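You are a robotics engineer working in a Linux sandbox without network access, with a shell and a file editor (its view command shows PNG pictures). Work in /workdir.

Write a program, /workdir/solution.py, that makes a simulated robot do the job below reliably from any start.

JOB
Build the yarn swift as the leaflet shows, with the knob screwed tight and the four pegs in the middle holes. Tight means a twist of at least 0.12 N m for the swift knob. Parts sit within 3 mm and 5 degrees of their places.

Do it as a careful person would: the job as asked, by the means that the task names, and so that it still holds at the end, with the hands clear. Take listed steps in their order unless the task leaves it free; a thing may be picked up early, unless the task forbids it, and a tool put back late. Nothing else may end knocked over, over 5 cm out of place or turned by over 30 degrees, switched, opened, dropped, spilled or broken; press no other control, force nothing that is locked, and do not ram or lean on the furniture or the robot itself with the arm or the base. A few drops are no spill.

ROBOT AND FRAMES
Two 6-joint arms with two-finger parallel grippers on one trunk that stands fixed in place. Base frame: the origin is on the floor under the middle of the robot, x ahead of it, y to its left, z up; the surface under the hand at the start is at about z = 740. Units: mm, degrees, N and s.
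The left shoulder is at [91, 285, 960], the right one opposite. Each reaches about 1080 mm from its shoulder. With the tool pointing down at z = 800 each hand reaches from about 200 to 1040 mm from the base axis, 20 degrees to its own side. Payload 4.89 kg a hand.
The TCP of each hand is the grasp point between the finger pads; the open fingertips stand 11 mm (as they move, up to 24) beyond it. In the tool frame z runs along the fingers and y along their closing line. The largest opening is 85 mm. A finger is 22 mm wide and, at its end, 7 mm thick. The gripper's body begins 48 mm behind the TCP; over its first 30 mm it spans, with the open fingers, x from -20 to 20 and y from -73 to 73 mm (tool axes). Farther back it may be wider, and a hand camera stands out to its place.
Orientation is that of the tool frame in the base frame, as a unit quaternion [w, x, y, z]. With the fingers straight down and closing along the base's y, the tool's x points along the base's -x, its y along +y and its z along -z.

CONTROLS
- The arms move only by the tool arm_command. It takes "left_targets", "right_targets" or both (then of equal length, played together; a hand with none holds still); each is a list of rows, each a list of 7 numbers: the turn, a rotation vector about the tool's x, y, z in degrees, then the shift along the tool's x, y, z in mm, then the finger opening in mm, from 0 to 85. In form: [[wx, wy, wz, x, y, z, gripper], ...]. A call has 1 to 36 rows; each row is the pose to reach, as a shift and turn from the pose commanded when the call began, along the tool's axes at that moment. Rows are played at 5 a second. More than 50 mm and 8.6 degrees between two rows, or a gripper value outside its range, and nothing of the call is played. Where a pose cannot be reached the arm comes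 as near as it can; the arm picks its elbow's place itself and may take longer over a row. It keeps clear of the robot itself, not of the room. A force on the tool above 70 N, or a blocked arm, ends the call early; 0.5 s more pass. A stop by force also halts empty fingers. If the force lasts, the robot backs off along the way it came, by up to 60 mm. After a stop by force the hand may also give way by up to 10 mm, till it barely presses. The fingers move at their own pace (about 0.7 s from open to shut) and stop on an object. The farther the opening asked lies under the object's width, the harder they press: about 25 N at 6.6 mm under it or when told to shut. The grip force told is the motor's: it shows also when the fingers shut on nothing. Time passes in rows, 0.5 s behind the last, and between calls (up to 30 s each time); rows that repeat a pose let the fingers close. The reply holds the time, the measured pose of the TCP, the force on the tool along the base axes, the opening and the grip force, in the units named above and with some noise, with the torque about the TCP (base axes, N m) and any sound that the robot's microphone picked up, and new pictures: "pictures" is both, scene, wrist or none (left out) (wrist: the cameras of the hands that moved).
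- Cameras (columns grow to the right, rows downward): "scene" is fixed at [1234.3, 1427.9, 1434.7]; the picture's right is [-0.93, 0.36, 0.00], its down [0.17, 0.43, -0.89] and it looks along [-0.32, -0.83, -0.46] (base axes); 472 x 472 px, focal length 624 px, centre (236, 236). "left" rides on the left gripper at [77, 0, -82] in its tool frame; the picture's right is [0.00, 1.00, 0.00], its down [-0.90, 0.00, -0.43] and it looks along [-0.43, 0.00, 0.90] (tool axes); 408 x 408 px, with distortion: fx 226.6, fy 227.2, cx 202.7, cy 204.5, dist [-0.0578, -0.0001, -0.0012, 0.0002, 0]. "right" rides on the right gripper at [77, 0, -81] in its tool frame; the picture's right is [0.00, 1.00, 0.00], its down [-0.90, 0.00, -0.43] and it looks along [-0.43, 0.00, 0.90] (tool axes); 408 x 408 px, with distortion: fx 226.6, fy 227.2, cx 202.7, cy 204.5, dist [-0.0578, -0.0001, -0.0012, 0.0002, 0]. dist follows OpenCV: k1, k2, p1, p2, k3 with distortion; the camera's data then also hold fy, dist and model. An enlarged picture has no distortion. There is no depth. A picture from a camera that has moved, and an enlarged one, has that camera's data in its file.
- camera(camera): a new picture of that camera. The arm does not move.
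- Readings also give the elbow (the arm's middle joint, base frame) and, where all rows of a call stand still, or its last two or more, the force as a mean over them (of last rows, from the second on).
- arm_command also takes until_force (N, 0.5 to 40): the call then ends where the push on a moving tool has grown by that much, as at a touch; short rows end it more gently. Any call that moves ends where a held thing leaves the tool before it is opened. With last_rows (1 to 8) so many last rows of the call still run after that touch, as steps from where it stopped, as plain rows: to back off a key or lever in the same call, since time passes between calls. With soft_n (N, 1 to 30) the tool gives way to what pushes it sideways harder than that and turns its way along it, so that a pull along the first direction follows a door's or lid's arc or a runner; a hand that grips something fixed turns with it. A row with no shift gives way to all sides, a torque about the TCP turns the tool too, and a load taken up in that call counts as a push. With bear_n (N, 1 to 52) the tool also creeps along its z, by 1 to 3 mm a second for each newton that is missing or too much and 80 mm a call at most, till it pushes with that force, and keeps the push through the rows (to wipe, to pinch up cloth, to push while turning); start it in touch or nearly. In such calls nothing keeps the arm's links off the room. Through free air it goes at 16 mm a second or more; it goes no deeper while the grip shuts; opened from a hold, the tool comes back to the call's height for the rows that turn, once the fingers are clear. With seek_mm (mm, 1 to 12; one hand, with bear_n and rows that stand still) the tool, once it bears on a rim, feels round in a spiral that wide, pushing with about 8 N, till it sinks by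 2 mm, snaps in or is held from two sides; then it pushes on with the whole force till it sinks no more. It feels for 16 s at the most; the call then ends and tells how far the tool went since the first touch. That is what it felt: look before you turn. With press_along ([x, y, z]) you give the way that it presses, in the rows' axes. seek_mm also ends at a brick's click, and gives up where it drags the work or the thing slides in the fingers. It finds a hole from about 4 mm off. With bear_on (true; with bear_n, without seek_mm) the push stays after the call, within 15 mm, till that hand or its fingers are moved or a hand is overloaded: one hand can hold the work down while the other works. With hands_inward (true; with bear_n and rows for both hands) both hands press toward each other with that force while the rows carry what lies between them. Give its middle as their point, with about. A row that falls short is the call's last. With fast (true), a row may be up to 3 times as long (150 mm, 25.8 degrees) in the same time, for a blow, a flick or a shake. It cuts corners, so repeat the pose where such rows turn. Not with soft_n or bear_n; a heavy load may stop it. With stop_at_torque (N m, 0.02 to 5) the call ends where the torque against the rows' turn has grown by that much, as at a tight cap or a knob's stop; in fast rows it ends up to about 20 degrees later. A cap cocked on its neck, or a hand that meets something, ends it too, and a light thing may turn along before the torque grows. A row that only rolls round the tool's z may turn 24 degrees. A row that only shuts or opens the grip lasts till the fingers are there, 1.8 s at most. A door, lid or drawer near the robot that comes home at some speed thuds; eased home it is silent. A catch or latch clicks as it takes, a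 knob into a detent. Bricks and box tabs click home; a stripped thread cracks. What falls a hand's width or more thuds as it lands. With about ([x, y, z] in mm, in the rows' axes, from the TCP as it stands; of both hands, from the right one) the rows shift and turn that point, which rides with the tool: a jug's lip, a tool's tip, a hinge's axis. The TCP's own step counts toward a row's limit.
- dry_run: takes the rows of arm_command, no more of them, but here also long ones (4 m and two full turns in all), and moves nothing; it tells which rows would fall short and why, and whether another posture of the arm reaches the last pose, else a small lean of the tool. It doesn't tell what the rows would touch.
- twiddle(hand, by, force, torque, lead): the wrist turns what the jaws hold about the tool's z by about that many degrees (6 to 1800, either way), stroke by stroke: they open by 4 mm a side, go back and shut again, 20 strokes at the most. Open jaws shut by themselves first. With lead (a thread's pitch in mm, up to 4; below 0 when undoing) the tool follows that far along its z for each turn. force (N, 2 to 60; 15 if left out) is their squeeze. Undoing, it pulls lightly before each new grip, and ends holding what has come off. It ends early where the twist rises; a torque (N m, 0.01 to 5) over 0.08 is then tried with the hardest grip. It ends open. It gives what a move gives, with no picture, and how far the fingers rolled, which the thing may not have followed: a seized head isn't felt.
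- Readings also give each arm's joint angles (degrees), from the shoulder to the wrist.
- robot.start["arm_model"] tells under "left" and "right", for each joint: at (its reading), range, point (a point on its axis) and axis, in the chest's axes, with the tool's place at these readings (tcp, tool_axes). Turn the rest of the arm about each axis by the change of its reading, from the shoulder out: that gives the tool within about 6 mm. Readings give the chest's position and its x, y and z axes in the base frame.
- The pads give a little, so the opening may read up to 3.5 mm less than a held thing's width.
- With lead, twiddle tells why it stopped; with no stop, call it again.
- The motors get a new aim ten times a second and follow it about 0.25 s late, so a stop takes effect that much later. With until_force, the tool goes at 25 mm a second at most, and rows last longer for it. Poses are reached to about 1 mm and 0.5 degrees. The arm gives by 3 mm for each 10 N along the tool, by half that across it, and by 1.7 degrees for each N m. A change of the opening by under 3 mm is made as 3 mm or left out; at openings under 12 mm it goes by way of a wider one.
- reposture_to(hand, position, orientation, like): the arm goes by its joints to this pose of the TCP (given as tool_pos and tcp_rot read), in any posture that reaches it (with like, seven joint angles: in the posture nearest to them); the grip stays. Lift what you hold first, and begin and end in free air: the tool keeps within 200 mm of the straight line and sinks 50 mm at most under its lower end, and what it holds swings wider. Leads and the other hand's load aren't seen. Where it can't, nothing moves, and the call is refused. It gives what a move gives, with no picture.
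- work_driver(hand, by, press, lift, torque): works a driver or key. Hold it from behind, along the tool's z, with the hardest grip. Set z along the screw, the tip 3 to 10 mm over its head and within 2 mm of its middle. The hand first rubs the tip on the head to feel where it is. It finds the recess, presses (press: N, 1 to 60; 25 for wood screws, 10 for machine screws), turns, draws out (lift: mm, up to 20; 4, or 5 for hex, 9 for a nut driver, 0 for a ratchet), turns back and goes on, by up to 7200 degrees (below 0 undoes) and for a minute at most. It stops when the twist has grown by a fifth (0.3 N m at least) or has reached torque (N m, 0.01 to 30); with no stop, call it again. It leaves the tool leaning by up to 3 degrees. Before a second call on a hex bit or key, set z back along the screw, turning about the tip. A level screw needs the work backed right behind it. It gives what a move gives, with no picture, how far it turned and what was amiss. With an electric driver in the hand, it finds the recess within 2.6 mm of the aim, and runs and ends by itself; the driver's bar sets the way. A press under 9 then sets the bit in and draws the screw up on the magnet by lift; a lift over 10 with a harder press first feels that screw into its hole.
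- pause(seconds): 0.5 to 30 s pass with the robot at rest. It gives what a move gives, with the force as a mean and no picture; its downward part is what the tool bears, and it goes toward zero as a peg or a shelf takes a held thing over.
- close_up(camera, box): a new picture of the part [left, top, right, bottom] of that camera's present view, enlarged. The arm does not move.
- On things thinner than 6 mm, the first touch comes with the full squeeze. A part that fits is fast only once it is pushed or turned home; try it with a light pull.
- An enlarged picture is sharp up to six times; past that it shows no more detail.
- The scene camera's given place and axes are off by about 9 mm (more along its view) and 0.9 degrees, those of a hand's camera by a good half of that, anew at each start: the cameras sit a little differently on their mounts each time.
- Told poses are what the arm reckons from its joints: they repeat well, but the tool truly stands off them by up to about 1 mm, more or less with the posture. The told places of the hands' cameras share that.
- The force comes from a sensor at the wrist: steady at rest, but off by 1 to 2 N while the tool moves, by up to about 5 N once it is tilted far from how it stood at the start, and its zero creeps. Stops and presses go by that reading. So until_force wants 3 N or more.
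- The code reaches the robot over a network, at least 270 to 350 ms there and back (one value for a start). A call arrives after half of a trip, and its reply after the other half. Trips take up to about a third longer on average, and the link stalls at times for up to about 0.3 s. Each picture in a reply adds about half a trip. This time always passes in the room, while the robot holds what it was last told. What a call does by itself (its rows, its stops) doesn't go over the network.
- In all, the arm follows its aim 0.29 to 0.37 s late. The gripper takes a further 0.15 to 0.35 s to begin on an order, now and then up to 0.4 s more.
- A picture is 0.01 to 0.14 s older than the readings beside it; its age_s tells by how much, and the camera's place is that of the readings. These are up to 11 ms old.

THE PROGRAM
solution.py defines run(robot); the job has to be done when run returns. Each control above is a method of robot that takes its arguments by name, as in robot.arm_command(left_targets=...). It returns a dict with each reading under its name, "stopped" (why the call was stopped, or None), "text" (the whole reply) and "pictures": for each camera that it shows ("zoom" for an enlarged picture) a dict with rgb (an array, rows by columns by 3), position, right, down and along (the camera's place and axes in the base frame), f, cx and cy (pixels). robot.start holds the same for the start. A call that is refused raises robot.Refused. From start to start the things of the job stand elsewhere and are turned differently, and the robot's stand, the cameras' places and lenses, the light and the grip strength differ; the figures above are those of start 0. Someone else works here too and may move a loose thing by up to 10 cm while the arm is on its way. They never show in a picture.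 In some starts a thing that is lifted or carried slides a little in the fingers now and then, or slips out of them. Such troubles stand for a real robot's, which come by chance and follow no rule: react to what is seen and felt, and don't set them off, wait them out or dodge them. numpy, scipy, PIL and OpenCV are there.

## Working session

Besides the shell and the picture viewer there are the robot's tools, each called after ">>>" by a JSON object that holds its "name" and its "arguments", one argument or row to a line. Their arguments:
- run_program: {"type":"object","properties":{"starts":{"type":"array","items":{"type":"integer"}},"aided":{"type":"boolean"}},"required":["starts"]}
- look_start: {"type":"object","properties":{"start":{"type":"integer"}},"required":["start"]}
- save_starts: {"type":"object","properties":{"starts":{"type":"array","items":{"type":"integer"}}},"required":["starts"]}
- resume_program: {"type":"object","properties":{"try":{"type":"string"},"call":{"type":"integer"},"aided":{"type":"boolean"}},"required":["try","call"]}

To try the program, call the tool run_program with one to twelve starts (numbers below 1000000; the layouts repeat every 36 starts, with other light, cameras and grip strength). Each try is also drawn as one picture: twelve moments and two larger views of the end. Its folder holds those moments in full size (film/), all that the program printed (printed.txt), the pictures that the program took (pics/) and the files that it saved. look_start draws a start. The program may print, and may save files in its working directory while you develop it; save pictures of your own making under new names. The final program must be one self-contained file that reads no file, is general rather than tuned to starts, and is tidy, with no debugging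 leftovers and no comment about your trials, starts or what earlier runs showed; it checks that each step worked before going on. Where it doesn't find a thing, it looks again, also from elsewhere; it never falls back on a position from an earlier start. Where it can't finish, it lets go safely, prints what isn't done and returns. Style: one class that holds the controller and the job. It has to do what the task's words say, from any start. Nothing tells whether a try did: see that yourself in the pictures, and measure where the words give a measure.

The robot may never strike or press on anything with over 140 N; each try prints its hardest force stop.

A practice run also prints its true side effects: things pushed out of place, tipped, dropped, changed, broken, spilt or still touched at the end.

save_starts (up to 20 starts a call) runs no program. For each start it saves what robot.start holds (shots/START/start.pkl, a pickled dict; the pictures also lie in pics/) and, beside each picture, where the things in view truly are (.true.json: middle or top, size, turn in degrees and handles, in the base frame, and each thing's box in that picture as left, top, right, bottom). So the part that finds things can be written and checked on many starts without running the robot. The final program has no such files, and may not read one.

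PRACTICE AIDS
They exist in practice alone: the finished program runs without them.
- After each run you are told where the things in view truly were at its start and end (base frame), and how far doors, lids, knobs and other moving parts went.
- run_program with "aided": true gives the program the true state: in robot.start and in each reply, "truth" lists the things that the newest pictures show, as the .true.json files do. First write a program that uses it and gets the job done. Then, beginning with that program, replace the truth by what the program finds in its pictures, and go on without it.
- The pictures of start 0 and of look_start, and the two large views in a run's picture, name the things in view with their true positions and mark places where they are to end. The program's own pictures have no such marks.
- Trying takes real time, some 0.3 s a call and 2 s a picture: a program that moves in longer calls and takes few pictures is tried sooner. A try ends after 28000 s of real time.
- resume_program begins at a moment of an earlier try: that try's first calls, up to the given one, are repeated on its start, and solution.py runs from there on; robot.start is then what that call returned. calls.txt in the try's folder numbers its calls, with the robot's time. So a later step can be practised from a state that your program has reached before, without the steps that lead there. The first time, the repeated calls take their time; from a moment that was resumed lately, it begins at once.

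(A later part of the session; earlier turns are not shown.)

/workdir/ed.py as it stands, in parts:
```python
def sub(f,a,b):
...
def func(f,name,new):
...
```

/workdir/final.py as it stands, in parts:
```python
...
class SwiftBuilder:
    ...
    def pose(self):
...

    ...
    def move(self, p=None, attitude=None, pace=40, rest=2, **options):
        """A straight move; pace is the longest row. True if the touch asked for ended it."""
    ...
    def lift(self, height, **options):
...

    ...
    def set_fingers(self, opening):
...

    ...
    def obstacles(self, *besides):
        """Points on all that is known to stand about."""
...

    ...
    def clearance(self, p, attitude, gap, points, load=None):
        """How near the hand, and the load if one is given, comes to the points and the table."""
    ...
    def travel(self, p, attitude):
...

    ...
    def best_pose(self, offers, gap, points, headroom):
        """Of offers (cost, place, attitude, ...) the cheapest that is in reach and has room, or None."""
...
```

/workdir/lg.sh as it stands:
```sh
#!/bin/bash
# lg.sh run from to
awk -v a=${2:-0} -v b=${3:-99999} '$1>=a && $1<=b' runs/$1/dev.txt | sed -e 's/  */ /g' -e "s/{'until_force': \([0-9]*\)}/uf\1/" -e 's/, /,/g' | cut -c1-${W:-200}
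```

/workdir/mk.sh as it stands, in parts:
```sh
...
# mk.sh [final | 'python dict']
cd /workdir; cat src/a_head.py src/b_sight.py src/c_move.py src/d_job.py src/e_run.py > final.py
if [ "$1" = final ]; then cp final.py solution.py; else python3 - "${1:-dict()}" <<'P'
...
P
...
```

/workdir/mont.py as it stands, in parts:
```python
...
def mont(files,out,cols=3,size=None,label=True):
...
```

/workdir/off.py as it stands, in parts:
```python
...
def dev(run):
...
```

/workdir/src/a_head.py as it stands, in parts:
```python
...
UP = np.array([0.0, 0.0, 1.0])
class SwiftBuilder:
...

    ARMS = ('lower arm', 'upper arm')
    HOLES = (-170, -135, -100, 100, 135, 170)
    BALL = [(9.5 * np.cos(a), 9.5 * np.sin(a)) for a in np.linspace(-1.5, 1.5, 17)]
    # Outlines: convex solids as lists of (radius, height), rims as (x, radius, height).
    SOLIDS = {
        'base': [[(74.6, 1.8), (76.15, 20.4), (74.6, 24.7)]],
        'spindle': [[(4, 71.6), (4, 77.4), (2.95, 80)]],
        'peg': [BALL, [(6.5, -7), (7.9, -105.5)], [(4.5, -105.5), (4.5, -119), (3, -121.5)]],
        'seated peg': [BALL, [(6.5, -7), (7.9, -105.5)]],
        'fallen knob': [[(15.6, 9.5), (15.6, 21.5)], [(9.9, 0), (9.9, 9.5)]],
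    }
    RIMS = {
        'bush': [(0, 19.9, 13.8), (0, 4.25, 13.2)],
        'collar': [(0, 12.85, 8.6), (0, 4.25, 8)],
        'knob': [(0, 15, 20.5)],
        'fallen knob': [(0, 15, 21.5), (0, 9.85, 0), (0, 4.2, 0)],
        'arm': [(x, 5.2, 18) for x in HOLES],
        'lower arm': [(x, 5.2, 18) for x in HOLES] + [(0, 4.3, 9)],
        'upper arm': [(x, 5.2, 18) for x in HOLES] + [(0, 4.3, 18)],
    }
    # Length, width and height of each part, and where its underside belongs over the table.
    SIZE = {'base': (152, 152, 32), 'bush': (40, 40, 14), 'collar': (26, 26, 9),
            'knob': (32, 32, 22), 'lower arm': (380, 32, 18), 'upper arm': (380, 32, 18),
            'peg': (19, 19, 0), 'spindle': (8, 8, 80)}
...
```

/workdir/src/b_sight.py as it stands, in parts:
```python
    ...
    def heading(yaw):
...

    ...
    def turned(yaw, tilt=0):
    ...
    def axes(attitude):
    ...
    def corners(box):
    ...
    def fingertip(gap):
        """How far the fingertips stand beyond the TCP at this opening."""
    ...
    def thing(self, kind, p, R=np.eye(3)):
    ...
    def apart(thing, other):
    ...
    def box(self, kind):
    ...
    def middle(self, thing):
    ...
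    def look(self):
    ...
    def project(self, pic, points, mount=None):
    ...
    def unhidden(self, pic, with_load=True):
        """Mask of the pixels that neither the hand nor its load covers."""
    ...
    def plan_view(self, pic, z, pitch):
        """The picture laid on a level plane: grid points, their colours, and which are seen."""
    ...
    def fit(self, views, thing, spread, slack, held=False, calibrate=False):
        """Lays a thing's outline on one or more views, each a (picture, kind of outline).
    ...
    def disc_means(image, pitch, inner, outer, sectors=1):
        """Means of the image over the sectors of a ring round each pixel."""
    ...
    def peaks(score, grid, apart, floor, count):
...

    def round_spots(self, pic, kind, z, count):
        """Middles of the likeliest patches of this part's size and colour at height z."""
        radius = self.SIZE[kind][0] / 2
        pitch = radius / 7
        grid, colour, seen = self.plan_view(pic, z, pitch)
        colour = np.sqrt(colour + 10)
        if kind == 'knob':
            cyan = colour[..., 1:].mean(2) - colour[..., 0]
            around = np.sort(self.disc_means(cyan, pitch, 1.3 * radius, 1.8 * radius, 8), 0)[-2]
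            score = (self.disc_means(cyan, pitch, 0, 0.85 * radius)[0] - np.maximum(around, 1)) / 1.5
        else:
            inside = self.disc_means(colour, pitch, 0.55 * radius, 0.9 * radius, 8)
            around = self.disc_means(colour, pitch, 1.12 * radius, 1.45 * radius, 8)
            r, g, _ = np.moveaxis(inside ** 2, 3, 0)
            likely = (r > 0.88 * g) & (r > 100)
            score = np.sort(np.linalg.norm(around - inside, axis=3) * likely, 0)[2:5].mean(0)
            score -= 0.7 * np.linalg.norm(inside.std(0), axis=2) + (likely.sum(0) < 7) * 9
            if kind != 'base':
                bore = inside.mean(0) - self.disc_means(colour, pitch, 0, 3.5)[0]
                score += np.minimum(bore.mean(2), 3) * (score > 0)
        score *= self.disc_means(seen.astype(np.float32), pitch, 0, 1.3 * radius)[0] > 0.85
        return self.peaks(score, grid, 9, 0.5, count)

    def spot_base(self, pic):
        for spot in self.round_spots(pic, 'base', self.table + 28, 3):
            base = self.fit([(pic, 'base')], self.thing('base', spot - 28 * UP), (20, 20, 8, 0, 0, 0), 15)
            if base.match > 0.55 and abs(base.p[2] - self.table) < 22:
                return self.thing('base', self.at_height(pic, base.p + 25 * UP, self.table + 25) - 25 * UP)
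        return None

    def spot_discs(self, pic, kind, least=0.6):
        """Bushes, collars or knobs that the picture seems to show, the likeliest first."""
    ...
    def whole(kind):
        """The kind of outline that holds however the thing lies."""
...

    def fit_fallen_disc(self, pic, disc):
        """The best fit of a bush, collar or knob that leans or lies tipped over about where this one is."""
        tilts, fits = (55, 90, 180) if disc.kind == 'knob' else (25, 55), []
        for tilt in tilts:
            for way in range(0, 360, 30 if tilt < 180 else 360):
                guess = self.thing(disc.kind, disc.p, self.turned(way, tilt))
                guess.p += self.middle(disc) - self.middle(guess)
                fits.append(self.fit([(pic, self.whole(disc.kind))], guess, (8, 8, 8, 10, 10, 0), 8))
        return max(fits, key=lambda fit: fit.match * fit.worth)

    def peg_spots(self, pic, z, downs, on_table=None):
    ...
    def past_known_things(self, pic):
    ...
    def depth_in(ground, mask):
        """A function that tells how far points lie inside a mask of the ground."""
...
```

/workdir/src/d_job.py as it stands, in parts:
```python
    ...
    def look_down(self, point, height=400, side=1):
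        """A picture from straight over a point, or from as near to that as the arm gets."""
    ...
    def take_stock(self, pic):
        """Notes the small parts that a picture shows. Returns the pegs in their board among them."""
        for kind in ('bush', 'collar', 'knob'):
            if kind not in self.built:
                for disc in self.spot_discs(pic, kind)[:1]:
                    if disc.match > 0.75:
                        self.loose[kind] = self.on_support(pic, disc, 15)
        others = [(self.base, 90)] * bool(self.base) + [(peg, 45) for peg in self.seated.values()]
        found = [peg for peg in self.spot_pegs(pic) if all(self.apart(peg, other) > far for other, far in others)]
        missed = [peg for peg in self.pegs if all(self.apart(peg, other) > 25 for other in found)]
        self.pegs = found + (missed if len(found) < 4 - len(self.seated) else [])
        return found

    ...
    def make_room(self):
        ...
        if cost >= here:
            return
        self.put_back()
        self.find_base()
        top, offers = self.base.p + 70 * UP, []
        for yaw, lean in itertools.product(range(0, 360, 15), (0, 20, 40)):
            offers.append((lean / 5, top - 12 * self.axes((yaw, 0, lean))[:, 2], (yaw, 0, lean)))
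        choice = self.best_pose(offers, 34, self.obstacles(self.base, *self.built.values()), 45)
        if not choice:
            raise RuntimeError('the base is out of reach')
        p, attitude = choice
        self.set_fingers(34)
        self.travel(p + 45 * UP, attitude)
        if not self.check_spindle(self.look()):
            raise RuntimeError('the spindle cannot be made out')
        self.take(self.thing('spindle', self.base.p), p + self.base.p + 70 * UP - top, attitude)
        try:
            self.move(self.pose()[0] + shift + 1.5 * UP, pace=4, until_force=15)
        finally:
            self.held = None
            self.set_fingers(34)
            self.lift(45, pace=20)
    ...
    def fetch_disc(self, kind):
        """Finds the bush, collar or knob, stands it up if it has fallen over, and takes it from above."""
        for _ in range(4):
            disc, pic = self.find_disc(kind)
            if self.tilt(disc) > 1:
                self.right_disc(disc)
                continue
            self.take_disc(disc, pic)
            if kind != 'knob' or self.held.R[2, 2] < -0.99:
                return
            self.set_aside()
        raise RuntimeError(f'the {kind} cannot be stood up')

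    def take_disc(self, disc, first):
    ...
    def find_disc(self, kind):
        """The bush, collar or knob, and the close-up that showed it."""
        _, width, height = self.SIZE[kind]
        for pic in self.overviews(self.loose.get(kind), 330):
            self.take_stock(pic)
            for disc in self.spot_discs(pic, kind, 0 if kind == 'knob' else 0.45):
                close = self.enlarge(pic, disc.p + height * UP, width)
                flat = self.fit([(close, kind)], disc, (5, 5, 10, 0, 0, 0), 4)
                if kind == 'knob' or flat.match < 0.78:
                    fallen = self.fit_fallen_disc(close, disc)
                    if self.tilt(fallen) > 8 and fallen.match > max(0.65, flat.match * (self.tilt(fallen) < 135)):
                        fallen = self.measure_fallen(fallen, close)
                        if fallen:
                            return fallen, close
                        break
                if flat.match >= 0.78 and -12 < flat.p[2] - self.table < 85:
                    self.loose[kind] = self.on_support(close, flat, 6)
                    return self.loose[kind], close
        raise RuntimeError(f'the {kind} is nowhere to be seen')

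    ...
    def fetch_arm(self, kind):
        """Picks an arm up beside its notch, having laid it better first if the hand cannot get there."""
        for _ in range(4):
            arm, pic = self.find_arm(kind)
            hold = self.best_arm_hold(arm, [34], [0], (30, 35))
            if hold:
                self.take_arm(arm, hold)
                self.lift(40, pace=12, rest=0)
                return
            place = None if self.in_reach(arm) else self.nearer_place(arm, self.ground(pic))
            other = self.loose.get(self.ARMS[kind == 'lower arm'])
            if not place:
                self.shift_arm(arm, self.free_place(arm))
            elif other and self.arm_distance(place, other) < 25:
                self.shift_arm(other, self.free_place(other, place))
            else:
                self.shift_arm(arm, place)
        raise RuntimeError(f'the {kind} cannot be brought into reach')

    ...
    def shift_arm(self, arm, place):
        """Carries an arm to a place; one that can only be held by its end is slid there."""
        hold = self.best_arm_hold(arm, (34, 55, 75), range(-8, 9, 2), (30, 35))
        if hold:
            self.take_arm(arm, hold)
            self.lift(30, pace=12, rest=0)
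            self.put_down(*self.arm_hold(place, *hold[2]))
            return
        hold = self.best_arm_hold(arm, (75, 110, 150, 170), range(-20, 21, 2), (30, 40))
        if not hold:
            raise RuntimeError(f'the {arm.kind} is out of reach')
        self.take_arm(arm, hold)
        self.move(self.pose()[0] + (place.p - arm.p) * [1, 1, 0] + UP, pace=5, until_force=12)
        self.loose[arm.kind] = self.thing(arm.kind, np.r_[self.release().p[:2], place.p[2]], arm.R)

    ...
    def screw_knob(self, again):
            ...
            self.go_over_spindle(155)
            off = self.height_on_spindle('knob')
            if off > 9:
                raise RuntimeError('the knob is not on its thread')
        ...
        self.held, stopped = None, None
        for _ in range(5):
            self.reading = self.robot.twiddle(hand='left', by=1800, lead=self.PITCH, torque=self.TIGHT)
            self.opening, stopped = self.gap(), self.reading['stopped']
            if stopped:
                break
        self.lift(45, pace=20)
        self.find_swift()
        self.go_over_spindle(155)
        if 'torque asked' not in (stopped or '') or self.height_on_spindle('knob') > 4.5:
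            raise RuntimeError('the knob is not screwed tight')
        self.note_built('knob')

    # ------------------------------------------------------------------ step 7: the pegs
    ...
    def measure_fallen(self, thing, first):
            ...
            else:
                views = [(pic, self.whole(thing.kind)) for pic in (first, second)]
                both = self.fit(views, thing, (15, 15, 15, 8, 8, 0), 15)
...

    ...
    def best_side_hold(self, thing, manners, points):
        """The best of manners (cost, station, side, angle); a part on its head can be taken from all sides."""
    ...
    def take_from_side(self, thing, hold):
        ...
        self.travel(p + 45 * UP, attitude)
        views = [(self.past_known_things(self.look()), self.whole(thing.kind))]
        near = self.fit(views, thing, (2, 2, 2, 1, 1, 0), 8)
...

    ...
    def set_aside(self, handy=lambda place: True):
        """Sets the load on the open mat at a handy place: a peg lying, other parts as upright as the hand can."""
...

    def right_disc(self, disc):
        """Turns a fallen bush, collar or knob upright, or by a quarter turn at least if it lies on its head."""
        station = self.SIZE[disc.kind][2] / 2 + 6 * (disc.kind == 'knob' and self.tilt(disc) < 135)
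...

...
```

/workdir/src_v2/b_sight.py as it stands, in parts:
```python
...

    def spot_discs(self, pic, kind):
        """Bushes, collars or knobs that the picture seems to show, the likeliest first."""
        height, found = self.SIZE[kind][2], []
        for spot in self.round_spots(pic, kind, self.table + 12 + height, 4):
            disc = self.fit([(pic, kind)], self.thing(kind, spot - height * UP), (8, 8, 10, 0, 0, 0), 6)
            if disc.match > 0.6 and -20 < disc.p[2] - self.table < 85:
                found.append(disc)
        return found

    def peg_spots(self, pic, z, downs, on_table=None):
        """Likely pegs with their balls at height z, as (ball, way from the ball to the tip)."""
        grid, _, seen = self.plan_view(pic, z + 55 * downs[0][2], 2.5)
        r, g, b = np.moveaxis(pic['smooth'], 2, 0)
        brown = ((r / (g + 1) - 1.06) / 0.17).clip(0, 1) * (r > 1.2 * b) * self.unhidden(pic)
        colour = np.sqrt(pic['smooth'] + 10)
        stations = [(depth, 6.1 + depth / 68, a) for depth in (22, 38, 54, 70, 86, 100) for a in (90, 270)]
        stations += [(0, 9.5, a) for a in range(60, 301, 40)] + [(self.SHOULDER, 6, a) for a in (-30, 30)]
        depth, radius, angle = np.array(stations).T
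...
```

```bash
cd /workdir && export OMP_NUM_THREADS=1 OPENBLAS_NUM_THREADS=1 && python3 - <<'E'
from ed import *
func('b_sight.py','round_spots','''    def round_spots(self, pic, kind, z, count):
        """Middles of the likeliest pale round patches of this part's size at height z."""
        radius = self.SIZE[kind][0] / 2
        pitch = radius / 7
        grid, colour, seen = self.plan_view(pic, z, pitch)
        colour = np.sqrt(colour + 10)
        inside = self.disc_means(colour, pitch, 0.55 * radius, 0.9 * radius, 8)
        around = self.disc_means(colour, pitch, 1.12 * radius, 1.45 * radius, 8)
        r, g, _ = np.moveaxis(inside ** 2, 3, 0)
        pale = (r > 0.88 * g) & (r > 100)
        score = np.sort(np.linalg.norm(around - inside, axis=3) * pale, 0)[2:5].mean(0)
        score -= 0.7 * np.linalg.norm(inside.std(0), axis=2) + (pale.sum(0) < 7) * 9
        if kind != 'base':
            bore = inside.mean(0) - self.disc_means(colour, pitch, 0, 3.5)[0]
            score += np.minimum(bore.mean(2), 3) * (score > 0)
        score *= self.disc_means(seen.astype(np.float32), pitch, 0, 1.3 * radius)[0] > 0.85
        return self.peaks(score, grid, 9, 0.5, count)

    def tinted_spots(self, pic, kind, z, count):
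        """Middles of the small patches at height z that stand out most by this part's colour, whatever their shape."""
        _, width, height = self.SIZE[kind]
        pitch = width / 14
        grid, colour, seen = self.plan_view(pic, z, pitch)
        r, g, b = np.moveaxis(np.sqrt(colour + 10), 2, 0)
        tint = {'knob': (g + b) / 2 - r, 'collar': (r + g) / 2 - b, 'bush': np.minimum(r, b) - 10}[kind]
        around = np.sort(self.disc_means(tint, pitch, 0.65 * width, 0.9 * width, 8), 0)[-2]
        score = self.disc_means(tint, pitch, 0, 0.6 * height)[0] - np.maximum(around, 1)
        score *= self.disc_means(seen.astype(np.float32), pitch, 0, 0.65 * width)[0] > 0.85
        return self.peaks(score, grid, 13, 0.75, count)
''')
func('b_sight.py','spot_discs','''    def spot_discs(self, pic, kind):
        """Bushes, collars or knobs that the picture seems to show lying flat, the likeliest first."""
        height, found = self.SIZE[kind][2], []
        spots = self.tinted_spots if kind == 'knob' else self.round_spots
        for spot in spots(pic, kind, self.table + 12 + height, 4):
            disc = self.fit([(pic, kind)], self.thing(kind, spot - height * UP), (8, 8, 10, 0, 0, 0), 6)
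            if disc.match > 0.6 and -20 < disc.p[2] - self.table < 85:
                found.append(disc)
        return found

    def disc_guesses(self, pic, kind):
        """Where to look closer for a bush, collar or knob: at those that seem flat, then at patches of its colour."""
        flat = self.spot_discs(pic, kind)
        patches = [self.thing(kind, spot - self.SIZE[kind][2] / 2 * UP)
                   for spot in self.tinted_spots(pic, kind, self.table + 22, 3)]
        return flat + [patch for patch in patches if all(self.apart(patch, disc) > 20 for disc in flat)]
''')
func('b_sight.py','whole','')
func('b_sight.py','fit_fallen_disc','''    def fit_fallen_disc(self, pic, disc):
        """The best fit of a bush, collar or knob that leans or lies tipped over about where this one is."""
        fits = []
        for tilt in (55, 90, 180) if disc.kind == 'knob' else (25, 55, 90):
            for way in range(0, 360, 30 if tilt < 180 else 360):
                guess = self.thing(disc.kind, disc.p, self.turned(way, tilt))
                guess.p += self.middle(disc) - self.middle(guess)
                fits.append(self.fit([(pic, 'fallen ' + disc.kind)], guess, (8, 8, 8, 10, 10, 0), 10))
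        return max(fits, key=lambda fit: fit.match * fit.worth)
''')
sub('a_head.py',"""        'peg': [BALL, [(6.5, -7), (7.9, -105.5)], [(4.5, -105.5), (4.5, -119), (3, -121.5)]],
""","""        'peg': [BALL, [(6.5, -7), (7.9, -105.5)], [(4.5, -105.5), (4.5, -119), (3, -121.5)]],
        'fallen bush': [[(19.9, 0.2), (19.9, 13.8)]],
        'fallen collar': [[(12.85, 0.3), (12.85, 8.7)]],
""")
sub('a_head.py',"""        'fallen knob': [(0, 15, 21.5),""","""        'fallen bush': [(0, 19.9, 13.8), (0, 4.25, 13.2)],
        'fallen collar': [(0, 12.85, 8.6), (0, 4.25, 8)],
        'fallen knob': [(0, 15, 21.5),""")
sub('d_job.py',"for disc in self.spot_discs(pic, kind, 0 if kind == 'knob' else 0.45):","for disc in self.disc_guesses(pic, kind):")
sub('d_job.py',"views = [(pic, self.whole(thing.kind)) for pic in (first, second)]","views = [(pic, 'fallen ' + thing.kind) for pic in (first, second)]")
sub('d_job.py',"views = [(self.past_known_things(self.look()), self.whole(thing.kind))]","views = [(self.past_known_things(self.look()), 'peg' if thing.kind == 'peg' else 'fallen ' + thing.kind)]")
E
./mk.sh; cat > t24.py <<'E'
from off import *
b,d=dev('029_start14'); k=np.array([765,177,760.]); ims=[]; out=[]
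for p in d['pics']:
    if 'dist' in p and 150<p['t']<420 and 'look_down' in p['who']:
        uv=b.project(p,k); vis=(uv>12).all() and (uv<396).all() and b.unhidden(p)[int(uv[1]),int(uv[0])]
        if vis:
            s=b.tinted_spots(p,'bush',762,5); out.append(np.linalg.norm((s-k)[:,:2],axis=1).round().astype(int).tolist())
            im=p['rgb'].copy()
            for q in b.project(p,s)[:3]: cv2.circle(im,tuple(q.round().astype(int).tolist()),14,(255,0,255),1)
            s=b.tinted_spots(p,'collar',762,3)
            for q in b.project(p,s)[:3]: cv2.circle(im,tuple(q.round().astype(int).tolist()),10,(255,0,0),1)
            ims.append(im)
print(out); mont(ims[:6],'tmp/a.png',3)
E
python3 t24.py
```

```text
1782 final.py
[[2, 135, 320, 198, 164], [5, 284, 197, 247, 313], [5, 134, 448, 469, 398], [4, 240, 205, 254, 181], [1, 332, 282, 296, 301], [5, 230, 169, 204, 271], [2, 135, 460, 259, 330], [6, 337, 300, 282, 261], [6, 143, 205, 306, 314], [11, 141, 198, 207, 72], [8, 244, 304, 225, 189], [5, 430, 451, 255, 199], [10, 137, 199, 163, 212], [7, 283, 197, 247, 183], [6, 136, 448, 331, 259], [3, 252, 240, 204, 182], [1, 330, 280, 205, 298], [5, 170, 229, 270, 252], [2, 135, 317, 460, 259], [1, 330, 294, 284, 258], [5, 144, 305, 204, 656], [5, 151, 142, 199, 250], [6, 243, 302, 224, 206], [4, 246, 260, 251, 431], [2, 135, 198, 162, 212], [2, 284, 197, 247, 323], [4, 136, 448, 467, 330], [3, 240, 205, 222, 254], [4, 298, 280, 208, 302], [4, 230, 252, 271, 172], [3, 134, 459, 321, 257], [1, 330, 284, 298, 301], [8, 145, 306, 203, 314]]
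```

View /workdir/tmp/a.png

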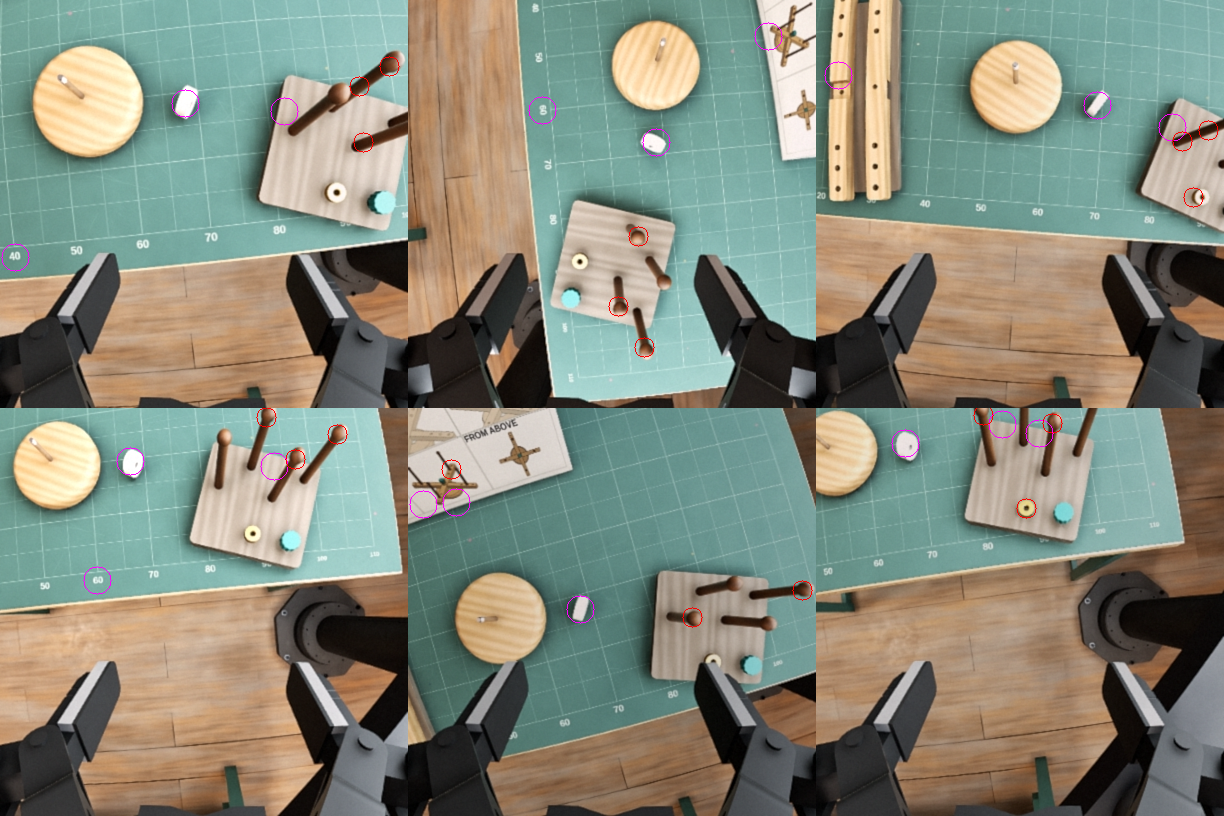

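```bash
cd /workdir && python3 - <<'E'
from ed import *
sub('b_sight.py',"'collar': (r + g) / 2 - b,","'collar': g - b,")
sub('d_job.py',"""    def right_disc(self, disc):
""","""    def nudge(self, thing):
        \"\"\"Pushes a part that the fingers cannot get round toward more room, with their shut tips.\"\"\"
        ground = self.ground(self.look_down(thing.p))
        on_table = self.depth_in(ground, ground.bare | ground.covered)
        body = thing.p + self.corners(self.box(thing.kind)) @ thing.R.T
        others, centre = self.obstacles(thing), np.r_[self.middle(thing)[:2], body[:, 2].min()]
        beside = others[(others[:, 2] > centre[2] + 3) & (others[:, 2] < centre[2] + 130)]
        offers = []
        for way in range(0, 360, 20):
            push = self.heading(way)
            start, end = centre - (((centre - body) @ push).max() + 14) * push, centre + 25 * push
            rooms = [np.linalg.norm((beside - centre - far * push)[:, :2], axis=1).min(initial=70) for far in (0, 20, 50)]
            if rooms[1] > rooms[0] - 2 and on_table(centre + 50 * push) > min(on_table(centre), 60):
                for yaw, lean in itertools.product(range(0, 360, 30), (0, 20, 40, -20)):
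                    R = self.axes((yaw, 0, lean))
                    tips = (3 + 11 * abs(R[2, 0])) * UP - self.fingertip(0) * R[:, 2]
                    if all(self.clearance(q + tips, (yaw, 0, lean), 0, others) > 2 for q in np.linspace(start, end, 4)):
                        cost = abs(lean) / 5 - rooms[2] - 15 * abs(R[:, 1] @ push)
                        offers.append((cost + 100, start + tips, (yaw, 0, lean), end + tips))
        choice = self.best_pose(offers, 0, others, 45)
        if not choice:
            raise RuntimeError(f'the hand cannot get at the {thing.kind}')
        p, attitude, end = choice
        self.set_fingers(0)
        self.travel(p + 45 * UP, attitude)
        if self.move(p, attitude, pace=5, until_force=4):
            self.lift(2)
        self.move(self.pose()[0] + end - p, pace=3, until_force=6)
        self.lift(45, pace=6, until_force=10)

    def right_disc(self, disc):
""")
sub('d_job.py',"""        if not hold:
            raise RuntimeError(f'the hand cannot get at the fallen {disc.kind}')
        self.take_from_side(disc, hold)
""","""        if not hold:
            self.nudge(disc)
            return
        self.take_from_side(disc, hold)
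""")
sub('d_job.py',"""            if not hold:
                raise RuntimeError('the hand cannot get at the fallen peg')
            self.take_from_side(peg, hold)
            self.set_aside(lambda place: self.best_side_hold(place, aslant, points))
""","""            if hold:
                self.take_from_side(peg, hold)
                self.set_aside(lambda place: self.best_side_hold(place, aslant, points))
            else:
                self.nudge(peg)
""")
sub('d_job.py',"""        for _ in range(4):
            disc, pic = self.find_disc(kind)
            if self.tilt(disc) > 1:
                self.right_disc(disc)
                continue
            self.take_disc(disc, pic)
            if kind != 'knob' or self.held.R[2, 2] < -0.99:
                return
            self.set_aside()
        raise RuntimeError(f'the {kind} cannot be stood up')
""","""        for _ in range(5):
            disc, pic = self.find_disc(kind)
            if self.tilt(disc) > 1:
                self.right_disc(disc)
            else:
                self.take_disc(disc, pic)
            if self.held and kind == 'knob' and self.held.R[2, 2] > -0.99:
                self.set_aside()
            if self.held:
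                return
        raise RuntimeError(f'the {kind} cannot be picked up')
""")
sub('d_job.py',"""        if not choice:
            raise RuntimeError(f'the hand cannot get at the {kind}')
        p, attitude = choice
        self.set_fingers(width + 16)
""","""        if not choice:
            self.nudge(disc)
            return
        p, attitude = choice
        self.set_fingers(width + 16)
""")
E
grep -h "!!!!" runs/029_start{8,14}/dev.txt | cut -c1-100 | sed -n '5,6p;14,15p'; W=160 ./ctx.sh 029_start6 "not caught" 14 1;  ./mk.sh "dict(resume=('029_start8', 560), last=5)"
```

```text
 521.2 !!!!! RuntimeError('the knob has left the fingers')
 567.6 !!!!! RuntimeError('the hand cannot get at the fallen knob')
 131.5 !!!!! RuntimeError('the bush has left the fingers')
 239.1 !!!!! RuntimeError('the bush is nowhere to be seen')
 648.4 cmd take<take<take_disc [889.4,329.5,835.5] [90. 0. 0.] g 48.0 F [-0.2,-1.1,-0.5] uf5 
 650.7 cmd set_fingers<take<take [889.4,329.5,835.8] [90. 0. 0.] g 31.9 F [0.4,-1.4,-0.4] 
 652.5 cmd take_disc<fetch_disc<screw_knob [889.4,329.3,870.4] [90. 0. 0.] g 31.9 F [0.1,-1.5,-1.3] load [889.4 329.1 839.5] 
 654.4 cmd travel<line_up<start_knob [889.6,329.3,879.5] [74. -0. -0.] g 31.9 F [0.8,-0.4,-1.0] load [889.6 329.1 848.6] 
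 654.4 fit#407 check_load [(107,'knob')] m0.89 n1 [890.1 330.6 847.4] d [-1.6 0. -1.2] [0. 0. 0.]
 654.4 fit#408 fit_built_arms [(106,'arm')] m1.00 n4 [882.7 304.5 785.8] d [ 0.4 -0.1 -0.7] [ 0. 0. -0.]
 654.4 fit#409 fit_built_arms [(106,'arm')] m1.00 n3 [882.4 304.6 785.8] d [-0.1 -0.1 -0.7] [ 0. 0. -0.2]
 654.4 fit#410 check_spindle [(108,'spindle')] m0.95 n1 [882.2 304.7 740.5] d [-0.5 0.1 0. ] [0. 0. 0.]
 657.9 cmd line_up<start_knob<screw_knob [881.9,303.4,867.4] [74. -0. -0.] g 31.9 F [0.1,-0.6,-0.9] load [882.4 304.7 835.3] 
 659.5 cmd settle<line_up<start_knob [881.7,303.5,856.0] [75. 0. -0.] g 31.9 F [-0.1,-0.9,0.3] load [881.9 304.9 823.9] 
 661.2 cmd settle<line_up<start_knob [881.6,303.6,855.2] [75. -0. 0.] g 31.9 F [0.2,-1.2,-0.6] load [882. 304.9 823.1] 
 663.6 cmd start_knob<screw_knob<build [881.7,303.5,853.1] [75. -0. 0.] g 31.9 F [0.6,-0.6,0.0] uf4 TOUCH load [882.1 304.8 821. ] 
 670.0 cmd start_knob<screw_knob<build [882.6,305.3,853.2] [-133. -0. 0.] g 31.9 F [-0.9,-0.2,2.6] {'bear_n': 4} load [881.7 304.4 821.1] 
 673.5 cmd start_knob<screw_knob<build [882.5,305.5,856.4] [-133. -0. 0.] g 31.9 F [-0.3,-0.3,-1.2] uf3 load [881.6 304.6 824.3] 
 673.5 !!!!! RuntimeError('the knob has not caught its thread')
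 675.9 cmd draw_back<build<run [882.5,305.5,870.5] [-133. -0. 0.] g 31.9 F [-0.4,-0.8,-1.1] uf10 load [881.6 304.6 838.4] 
snap 5 True 567.6 ['293 567.6 s arm_command\n'] 295
1816 final.py
```

>>> {"name": "resume_program", "arguments": {
  "try": "029_start8",
  "call": 293
}}

```text
start 8: the program ran to its end; ended at 998 s after 139 calls; force stops 0; side effects: none; picture: runs/030_start8/film.png
truly, at the start (base frame, mm): swift base middle [821.0, 339.0, 780.0], turned -116.0 degrees; nylon bush middle [539.0, 280.0, 767.0], turned -146.0 degrees; swift arm middle [1055.0, 600.0, 758.0], turned -57.0 degrees; swift arm middle [998.0, 564.0, 758.0], turned -57.0 degrees; brass collar middle [485.0, 243.0, 764.0], turned -146.0 degrees; swift peg middle [584.0, 226.0, 810.0], turned -146.0 degrees; swift peg middle [571.0, 163.0, 810.0], turned -146.0 degrees; swift peg middle [508.0, 174.0, 810.0], turned -146.0 degrees; swift peg middle [495.0, 111.0, 810.0], turned -146.0 degrees; swift knob middle [435.0, 210.0, 771.0], turned -146.0 degrees; swift peg board middle [519.0, 200.0, 750.0], turned -146.0 degrees
truly, at the end (base frame, mm): swift base middle [821.0, 339.0, 780.0], turned -128.0 degrees; nylon bush middle [821.0, 339.0, 779.0], turned -153.0 degrees; swift arm middle [821.0, 339.0, 795.0], turned -71.0 degrees; swift arm middle [821.0, 339.0, 795.0], turned 19.0 degrees; brass collar middle [821.0, 339.0, 808.0], turned -128.0 degrees; swift peg middle [584.0, 226.0, 810.0], turned -146.0 degrees; swift peg middle [571.0, 163.0, 810.0], turned -146.0 degrees; swift peg middle [508.0, 174.0, 810.0], turned -146.0 degrees; swift peg middle [495.0, 111.0, 810.0], turned -146.0 degrees; swift knob middle [821.0, 339.0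, 825.0], turned 64.0 degrees; swift peg board middle [518.0, 200.0, 750.0], turned -146.0 degrees
The swift is built.
```

```bash
cd /workdir && ./lg.sh 030_start8 500 1200 | grep -v "fit_fallen\|travel<look_down\|set_fingers<look\|settle\|fit_built" | cut -c1-160 | head -50; ./mk.sh "dict(resume=('029_start14', 135), last=1)"
```

```text
 567.6 ===== knob screwed tight
 574.1 cmd travel<go_over_spindle<screw_knob [820.0,338.5,894.3] [115. 0. -0.] g 85.1 F [-0.3,0.3,-0.1] 
 576.0 cmd set_fingers<height_on_spindle<screw_knob [819.9,338.5,894.2] [115. 0. -0.] g 60.5 F [-0.4,0.1,0.2] 
 576.0 fit#4 check_spindle [(2,'spindle')] m0.99 n1 [820.9 338.6 740.2] d [-0.1 -0.1 0. ] [0. 0. 0.]
 576.0 fit#5 height_on_spindle [(3,'knob')] m0.32 n0 [821.2 338.7 796.5] d [ 0.3 0.1 -16.7] [0. 0. 0.]
 582.9 fit#15 find_disc [(5,'knob')] m0.43 n0 [587.5 250. 751.5] d [-1.3 4.3 0.3] [0. 0. 0.]
 589.8 fit#41 measure_fallen [(5,'fallen knob'),(7,'fallen knob')] m0.37 n1 [576. 250.7 769.3] d [ 1.9 -0.5 0.5] [-0. -0.6 -0. ]
 593.5 fit#42 measure_fallen [(5,'fallen knob'),(9,'fallen knob')] m0.52 n1 [574.9 252. 775.2] d [ 7.6 -2.1 2.2] [-0.4 -2.6 0. ]
 604.2 fit#51 find_disc [(11,'knob')] m0.47 n0 [587.9 251.9 750. ] d [ 1.6 0.1 -1.2] [0. 0. 0.]
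 617.7 fit#90 find_disc [(13,'knob')] m0.35 n0 [587.4 245.5 753. ] d [0.9 3.3 1.8] [0. 0. 0.]
 617.7 fit#116 find_disc [(14,'knob')] m0.11 n0 [454.8 96.4 747.3] d [-1.3 0.5 -3.9] [0. 0. 0.]
 626.5 fit#152 find_disc [(16,'knob')] m0.51 n0 [596.8 244.4 744. ] d [ 3. -0.9 -4.2] [0. 0. 0.]
 633.0 fit#178 measure_fallen [(16,'fallen knob'),(18,'fallen knob')] m0.86 n2 [573.9 252.1 775.3] d [ 6.7 -0.6 -3.9] [-0.9 0.7 0. ]
 639.9 cmd set_fingers<nudge<right_disc [497.1,338.8,1034.1] [131. 0. 25.] g 0.0 F [-0.1,0.5,-1.3] 
 643.1 cmd travel<nudge<right_disc [615.6,247.0,923.3] [60. 0. 20.] g 0.0 F [0.5,0.2,-1.2] 
 644.8 cmd travel<nudge<right_disc [615.0,248.1,833.9] [60. -0. 20.] g 0.0 F [1.0,0.1,-1.0] 
 648.3 cmd nudge<right_disc<fetch_disc [614.2,247.4,788.7] [60. -0. 20.] g 0.0 F [-0.1,-0.1,-0.7] uf4 
 653.4 cmd nudge<right_disc<fetch_disc [565.3,265.9,788.5] [60. -0. 20.] g 0.0 F [0.8,0.4,-0.9] uf6 
 656.8 cmd nudge<right_disc<fetch_disc [564.7,265.6,833.6] [60. -0. 20.] g 0.0 F [0.4,0.5,-1.6] uf10 
 664.0 fit#187 find_disc [(21,'knob')] m0.61 n1 [537.1 265.4 766.7] d [-0.3 0.8 5.3] [0. 0. 0.]
 670.7 fit#213 measure_fallen [(21,'fallen knob'),(23,'fallen knob')] m0.88 n2 [527.6 266.3 768. ] d [ 4.1 -1.3 2.6] [-2. -1.3 -0. ]
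 674.3 cmd set_fingers<take_from_side<right_disc [468.8,254.1,923.8] [122. 0. 25.] g 46.4 F [-0.1,1.1,-2.1] 
 679.5 cmd travel<take_from_side<right_disc [536.9,262.5,871.7] [ -5. 0. -10.] g 46.4 F [-0.3,0.4,-0.6] 
 680.8 cmd travel<take_from_side<right_disc [541.5,263.5,867.4] [-14. 0. -12.] g 46.4 F [-0.7,0.4,-1.2] 
 682.3 cmd travel<take_from_side<right_disc [540.6,262.8,837.7] [-14. -0. -13.] g 46.4 F [-0.3,0.1,-0.9] 
 682.3 fit#214 take_from_side [(24,'fallen knob')] m0.94 n1 [527.5 266.1 767.3] d [-0.5 0.2 -0.4] [-0.4 0.4 -0. ]
 687.9 cmd take<take<take_from_side [540.7,262.9,791.5] [-14. 0. -12.] g 46.4 F [0.0,1.2,-0.2] uf5 
 689.8 cmd set_fingers<take<take [540.7,263.0,791.6] [-14. -0. -13.] g 30.7 F [-0.2,0.9,-0.4] 
 693.1 cmd draw_out<take_from_side<right_disc [540.3,263.3,831.1] [-14. -0. -13.] g 30.7 F [-0.2,0.5,-1.1] uf10 load [527.1 266.6 806.8] 
 704.7 cmd travel<put_down<set_aside [624.0,319.9,799.5] [90. -0. 21.] g 30.7 F [0.2,-0.2,-0.9] load [624. 295.2 786.7] 
 710.8 cmd put_down<set_aside<right_disc [624.3,319.9,768.2] [90. 0. 20.] g 30.7 F [1.0,-0.2,-0.6] uf4 TOUCH load [624.4 295.3 755.1] 
 712.8 cmd set_fingers<release<put_down [624.3,319.9,768.2] [90. 0. 20.] g 45.4 F [1.3,0.2,-1.3] 
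 714.9 cmd release<put_down<set_aside [624.3,320.0,813.5] [90. 0. 20.] g 45.4 F [0.4,1.0,-0.9] 
 720.2 fit#227 find_disc [(27,'knob')] m0.47 n0 [620.1 314.1 758.7] d [-2.8 5.1 7.5] [0. 0. 0.]
 727.1 fit#253 measure_fallen [(27,'fallen knob'),(29,'fallen knob')] m0.89 n2 [623.6 297. 755.7] d [-1.2 0.2 -0.2] [ 0.1 0.1 -0. ]
 730.7 cmd set_fingers<take_from_side<right_disc [645.3,372.4,922.8] [137. 0. 25.] g 46.4 F [-0.3,0.5,-1.4] 
 734.0 cmd travel<take_from_side<right_disc [623.5,323.7,815.0] [90. -0. 49.] g 46.4 F [0.9,0.3,-1.2] 
 734.0 fit#254 take_from_side [(30,'fallen knob')] m0.81 n1 [623.9 297.1 755.6] d [-0.2 0.3 0.1] [-0.1 -0.2 -0. ]
 741.2 cmd take<take<take_from_side [623.8,323.6,769.0] [91. 0. 50.] g 46.4 F [0.6,0.8,-0.8] uf5 
 743.2 cmd set_fingers<take<take [623.8,323.6,769.1] [91. 0. 50.] g 30.7 F [0.4,1.0,-0.6] 
 746.5 cmd draw_out<take_from_side<right_disc [623.6,323.3,809.1] [91. 0. 50.] g 30.7 F [0.2,0.4,-1.4] uf10 load [623.8 296.8 795.6] 
 755.8 cmd travel<put_down<set_aside [598.0,380.4,860.3] [ 41. 0. -23.] g 30.7 F [-1.4,1.0,-0.4] load [601.7 383.7 831. ] 
 758.8 cmd travel<put_down<set_aside [612.5,333.0,796.9] [ 0. 0. -40.] g 30.7 F [-1.4,1.1,-0.7] load [625.9 333.2 770.3] 
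 764.5 cmd put_down<set_aside<right_disc [614.2,331.5,769.5] [ 0. -0. -40.] g 30.7 F [-0.7,0.6,0.0] uf4 TOUCH load [627.5 331.5 742.9] 
 766.4 cmd set_fingers<release<put_down [614.1,331.5,769.5] [ 0. -0. -40.] g 45.4 F [-0.8,0.7,-0.2] 
 768.6 cmd release<put_down<set_aside [614.0,331.4,814.8] [ 0. -0. -40.] g 45.4 F [-1.2,0.5,-1.1] 
 778.4 fit#265 find_disc [(33,'knob')] m0.93 n1 [628.8 331.8 741.4] d [ 0.3 -0.1 -0.5] [0. 0. 0.]
 785.2 cmd set_fingers<take_disc<fetch_disc [550.4,397.2,963.2] [139. 0. 25.] g 48.3 F [0.4,0.6,-0.7] 
 787.5 cmd travel<take_disc<fetch_disc [629.8,331.7,816.0] [140. -0. -0.] g 48.3 F [-0.5,0.6,-0.6] 
 787.5 fit#291 take_disc [(35,'knob')] m0.97 n1 [629. 331.4 740. ] d [-0. -0.2 -0.2] [0. 0. 0.]
snap 1 True 136.9 ['62 136.9 s arm_command\n'] 62
1816 final.py
```

>>> {"name": "resume_program", "arguments": {
  "try": "029_start14",
  "call": 62
}}

```text
start 14: the program ran to its end; ended at 323 s after 80 calls; force stops 0; side effects: none; picture: runs/031_start14/film.png
truly, at the start (base frame, mm): swift base middle [824.0, 282.0, 780.0], turned -159.0 degrees; nylon bush middle [592.0, 174.0, 767.0], turned -154.0 degrees; swift arm middle [1076.0, 493.0, 758.0], turned -39.0 degrees; swift arm middle [1033.0, 440.0, 758.0], turned -39.0 degrees; brass collar middle [532.0, 145.0, 764.0], turned -154.0 degrees; swift peg middle [629.0, 114.0, 810.0], turned -154.0 degrees; swift peg middle [607.0, 54.0, 810.0], turned -154.0 degrees; swift peg middle [546.0, 74.0, 810.0], turned -154.0 degrees; swift peg middle [524.0, 13.0, 810.0], turned -154.0 degrees; swift knob middle [478.0, 119.0, 771.0], turned -154.0 degrees; swift peg board middle [560.0, 98.0, 750.0], turned -154.0 degrees
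truly, at the end (base frame, mm): swift base middle [876.0, 260.0, 780.0], turned -159.0 degrees; nylon bush middle [876.0, 260.0, 779.0], turned 133.0 degrees; swift arm middle [1076.0, 493.0, 758.0], turned -39.0 degrees; swift arm middle [1033.0, 440.0, 758.0], turned -39.0 degrees; brass collar middle [532.0, 145.0, 764.0], turned -154.0 degrees; swift peg middle [629.0, 114.0, 810.0], turned -154.0 degrees; swift peg middle [607.0, 54.0, 810.0], turned -154.0 degrees; swift peg middle [546.0, 74.0, 810.0], turned -154.0 degrees; swift peg middle [524.0, 13.0, 810.0], turned -154.0 degrees; swift knob middle [478.0, 119.0, 771.0], turned -154.0 degrees; swift peg board middle [560.0, 98.0, 750.0], turned -154.0 degrees
bush on the spindle: the bush has left the fingers
The swift is built.
```

```bash
cd /workdir && ./lg.sh 031_start14 100 1200 | grep -v "fit_fallen\|travel<look_down\|set_fingers<look\|settle\|fit_built" | cut -c1-160 | head -24; ./mk.sh "dict(faults={'lower arm':2,'upper arm':2}, seed=1, p=0.8, rows=(3,40), last=3)"
```

```text
 136.9 ===== bush on the spindle
 142.8 site_cost 0.0 [876. 260. 740.]
 145.7 cmd travel<go_over_spindle<fit_disc [876.0,258.5,879.9] [135. 0. 0.] g 84.8 F [-0.1,0.0,0.1] 
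 147.9 cmd set_fingers<height_on_spindle<fit_disc [875.9,258.7,879.9] [135. 0. 0.] g 60.1 F [-0.2,0.1,0.0] 
 147.9 fit#1 check_spindle [(1,'base')] m1.00 n1 [876.1 259.3 739.6] d [ 0.2 -0.2 0. ] [0. 0. 0.]
 147.9 fit#2 check_spindle [(2,'spindle')] m1.00 n1 [876.2 259.1 739.6] d [ 0.1 -0.2 0. ] [0. 0. 0.]
 147.9 fit#3 height_on_spindle [(3,'bush')] m0.10 n0 [876.2 259.2 782.1] d [ 0. 0. 10.5] [0. 0. 0.]
 154.5 fit#21 find_disc [(5,'bush')] m0.15 n0 [763.6 178.4 756.1] d [-0.6 -0.1 1.5] [0. 0. 0.]
 154.5 fit#58 find_disc [(6,'bush')] m0.09 n0 [653. 102. 749.9] d [ 0.3 0.7 -4.8] [0. 0. 0.]
 154.5 fit#95 find_disc [(7,'bush')] m0.18 n0 [693.2 361. 757.5] d [ 3.4 -0.2 2.9] [0. 0. 0.]
 179.6 fit#150 find_disc [(9,'bush')] m0.15 n0 [764.9 177.4 762. ] d [-2.4 6.1 7.4] [0. 0. 0.]
 194.9 fit#187 measure_fallen [(9,'fallen bush'),(11,'fallen bush')] m0.67 n2 [772.2 178.2 751. ] d [-8.9 0.1 -2.9] [0.3 0.9 0. ]
 198.5 cmd set_fingers<take_from_side<right_disc [735.8,169.4,922.4] [120. 0. 25.] g 54.0 F [0.3,-2.6,-1.1] 
 203.8 cmd travel<take_from_side<right_disc [751.3,172.4,864.4] [-27. 0. 11.] g 54.0 F [0.6,0.7,1.4] 
 209.2 cmd travel<take_from_side<right_disc [766.2,176.1,808.8] [-167. -0. -2.] g 54.0 F [0.2,-0.4,0.1] 
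 209.2 fit#188 take_from_side [(12,'fallen bush')] m0.98 n1 [772. 177.5 759. ] d [ 8. -0.6 0.6] [-0.2 -0.9 0. ]
 216.2 cmd take<take<take_from_side [765.3,176.1,771.8] [-167. -0. -2.] g 54.0 F [0.6,0.1,0.3] uf5 
 218.8 cmd set_fingers<take<take [765.3,176.3,772.0] [-167. 0. -2.] g 39.6 F [0.1,-0.3,0.0] 
 222.1 cmd draw_out<take_from_side<right_disc [765.2,176.3,811.9] [-167. 0. -2.] g 39.6 F [0.3,-0.3,-0.9] uf10 load [771.8 177.8 798.9] 
 242.0 pause [757.5,176.2,800.8] 0.0 None []
 244.4 pause [757.5,176.2,800.8] 0.0 None []
 244.4 cmd travel<put_down<set_aside [757.5,176.2,800.8] [30. 0. -1.] g 0.0 F [0.2,0.0,0.0] 
 244.4 !!!!! RuntimeError('the bush has left the fingers')
 246.3 cmd set_fingers<draw_back<build [757.5,176.2,800.8] [30. 0. -1.] g 30.0 F [0.3,0.4,0.1] 
1816 final.py
```

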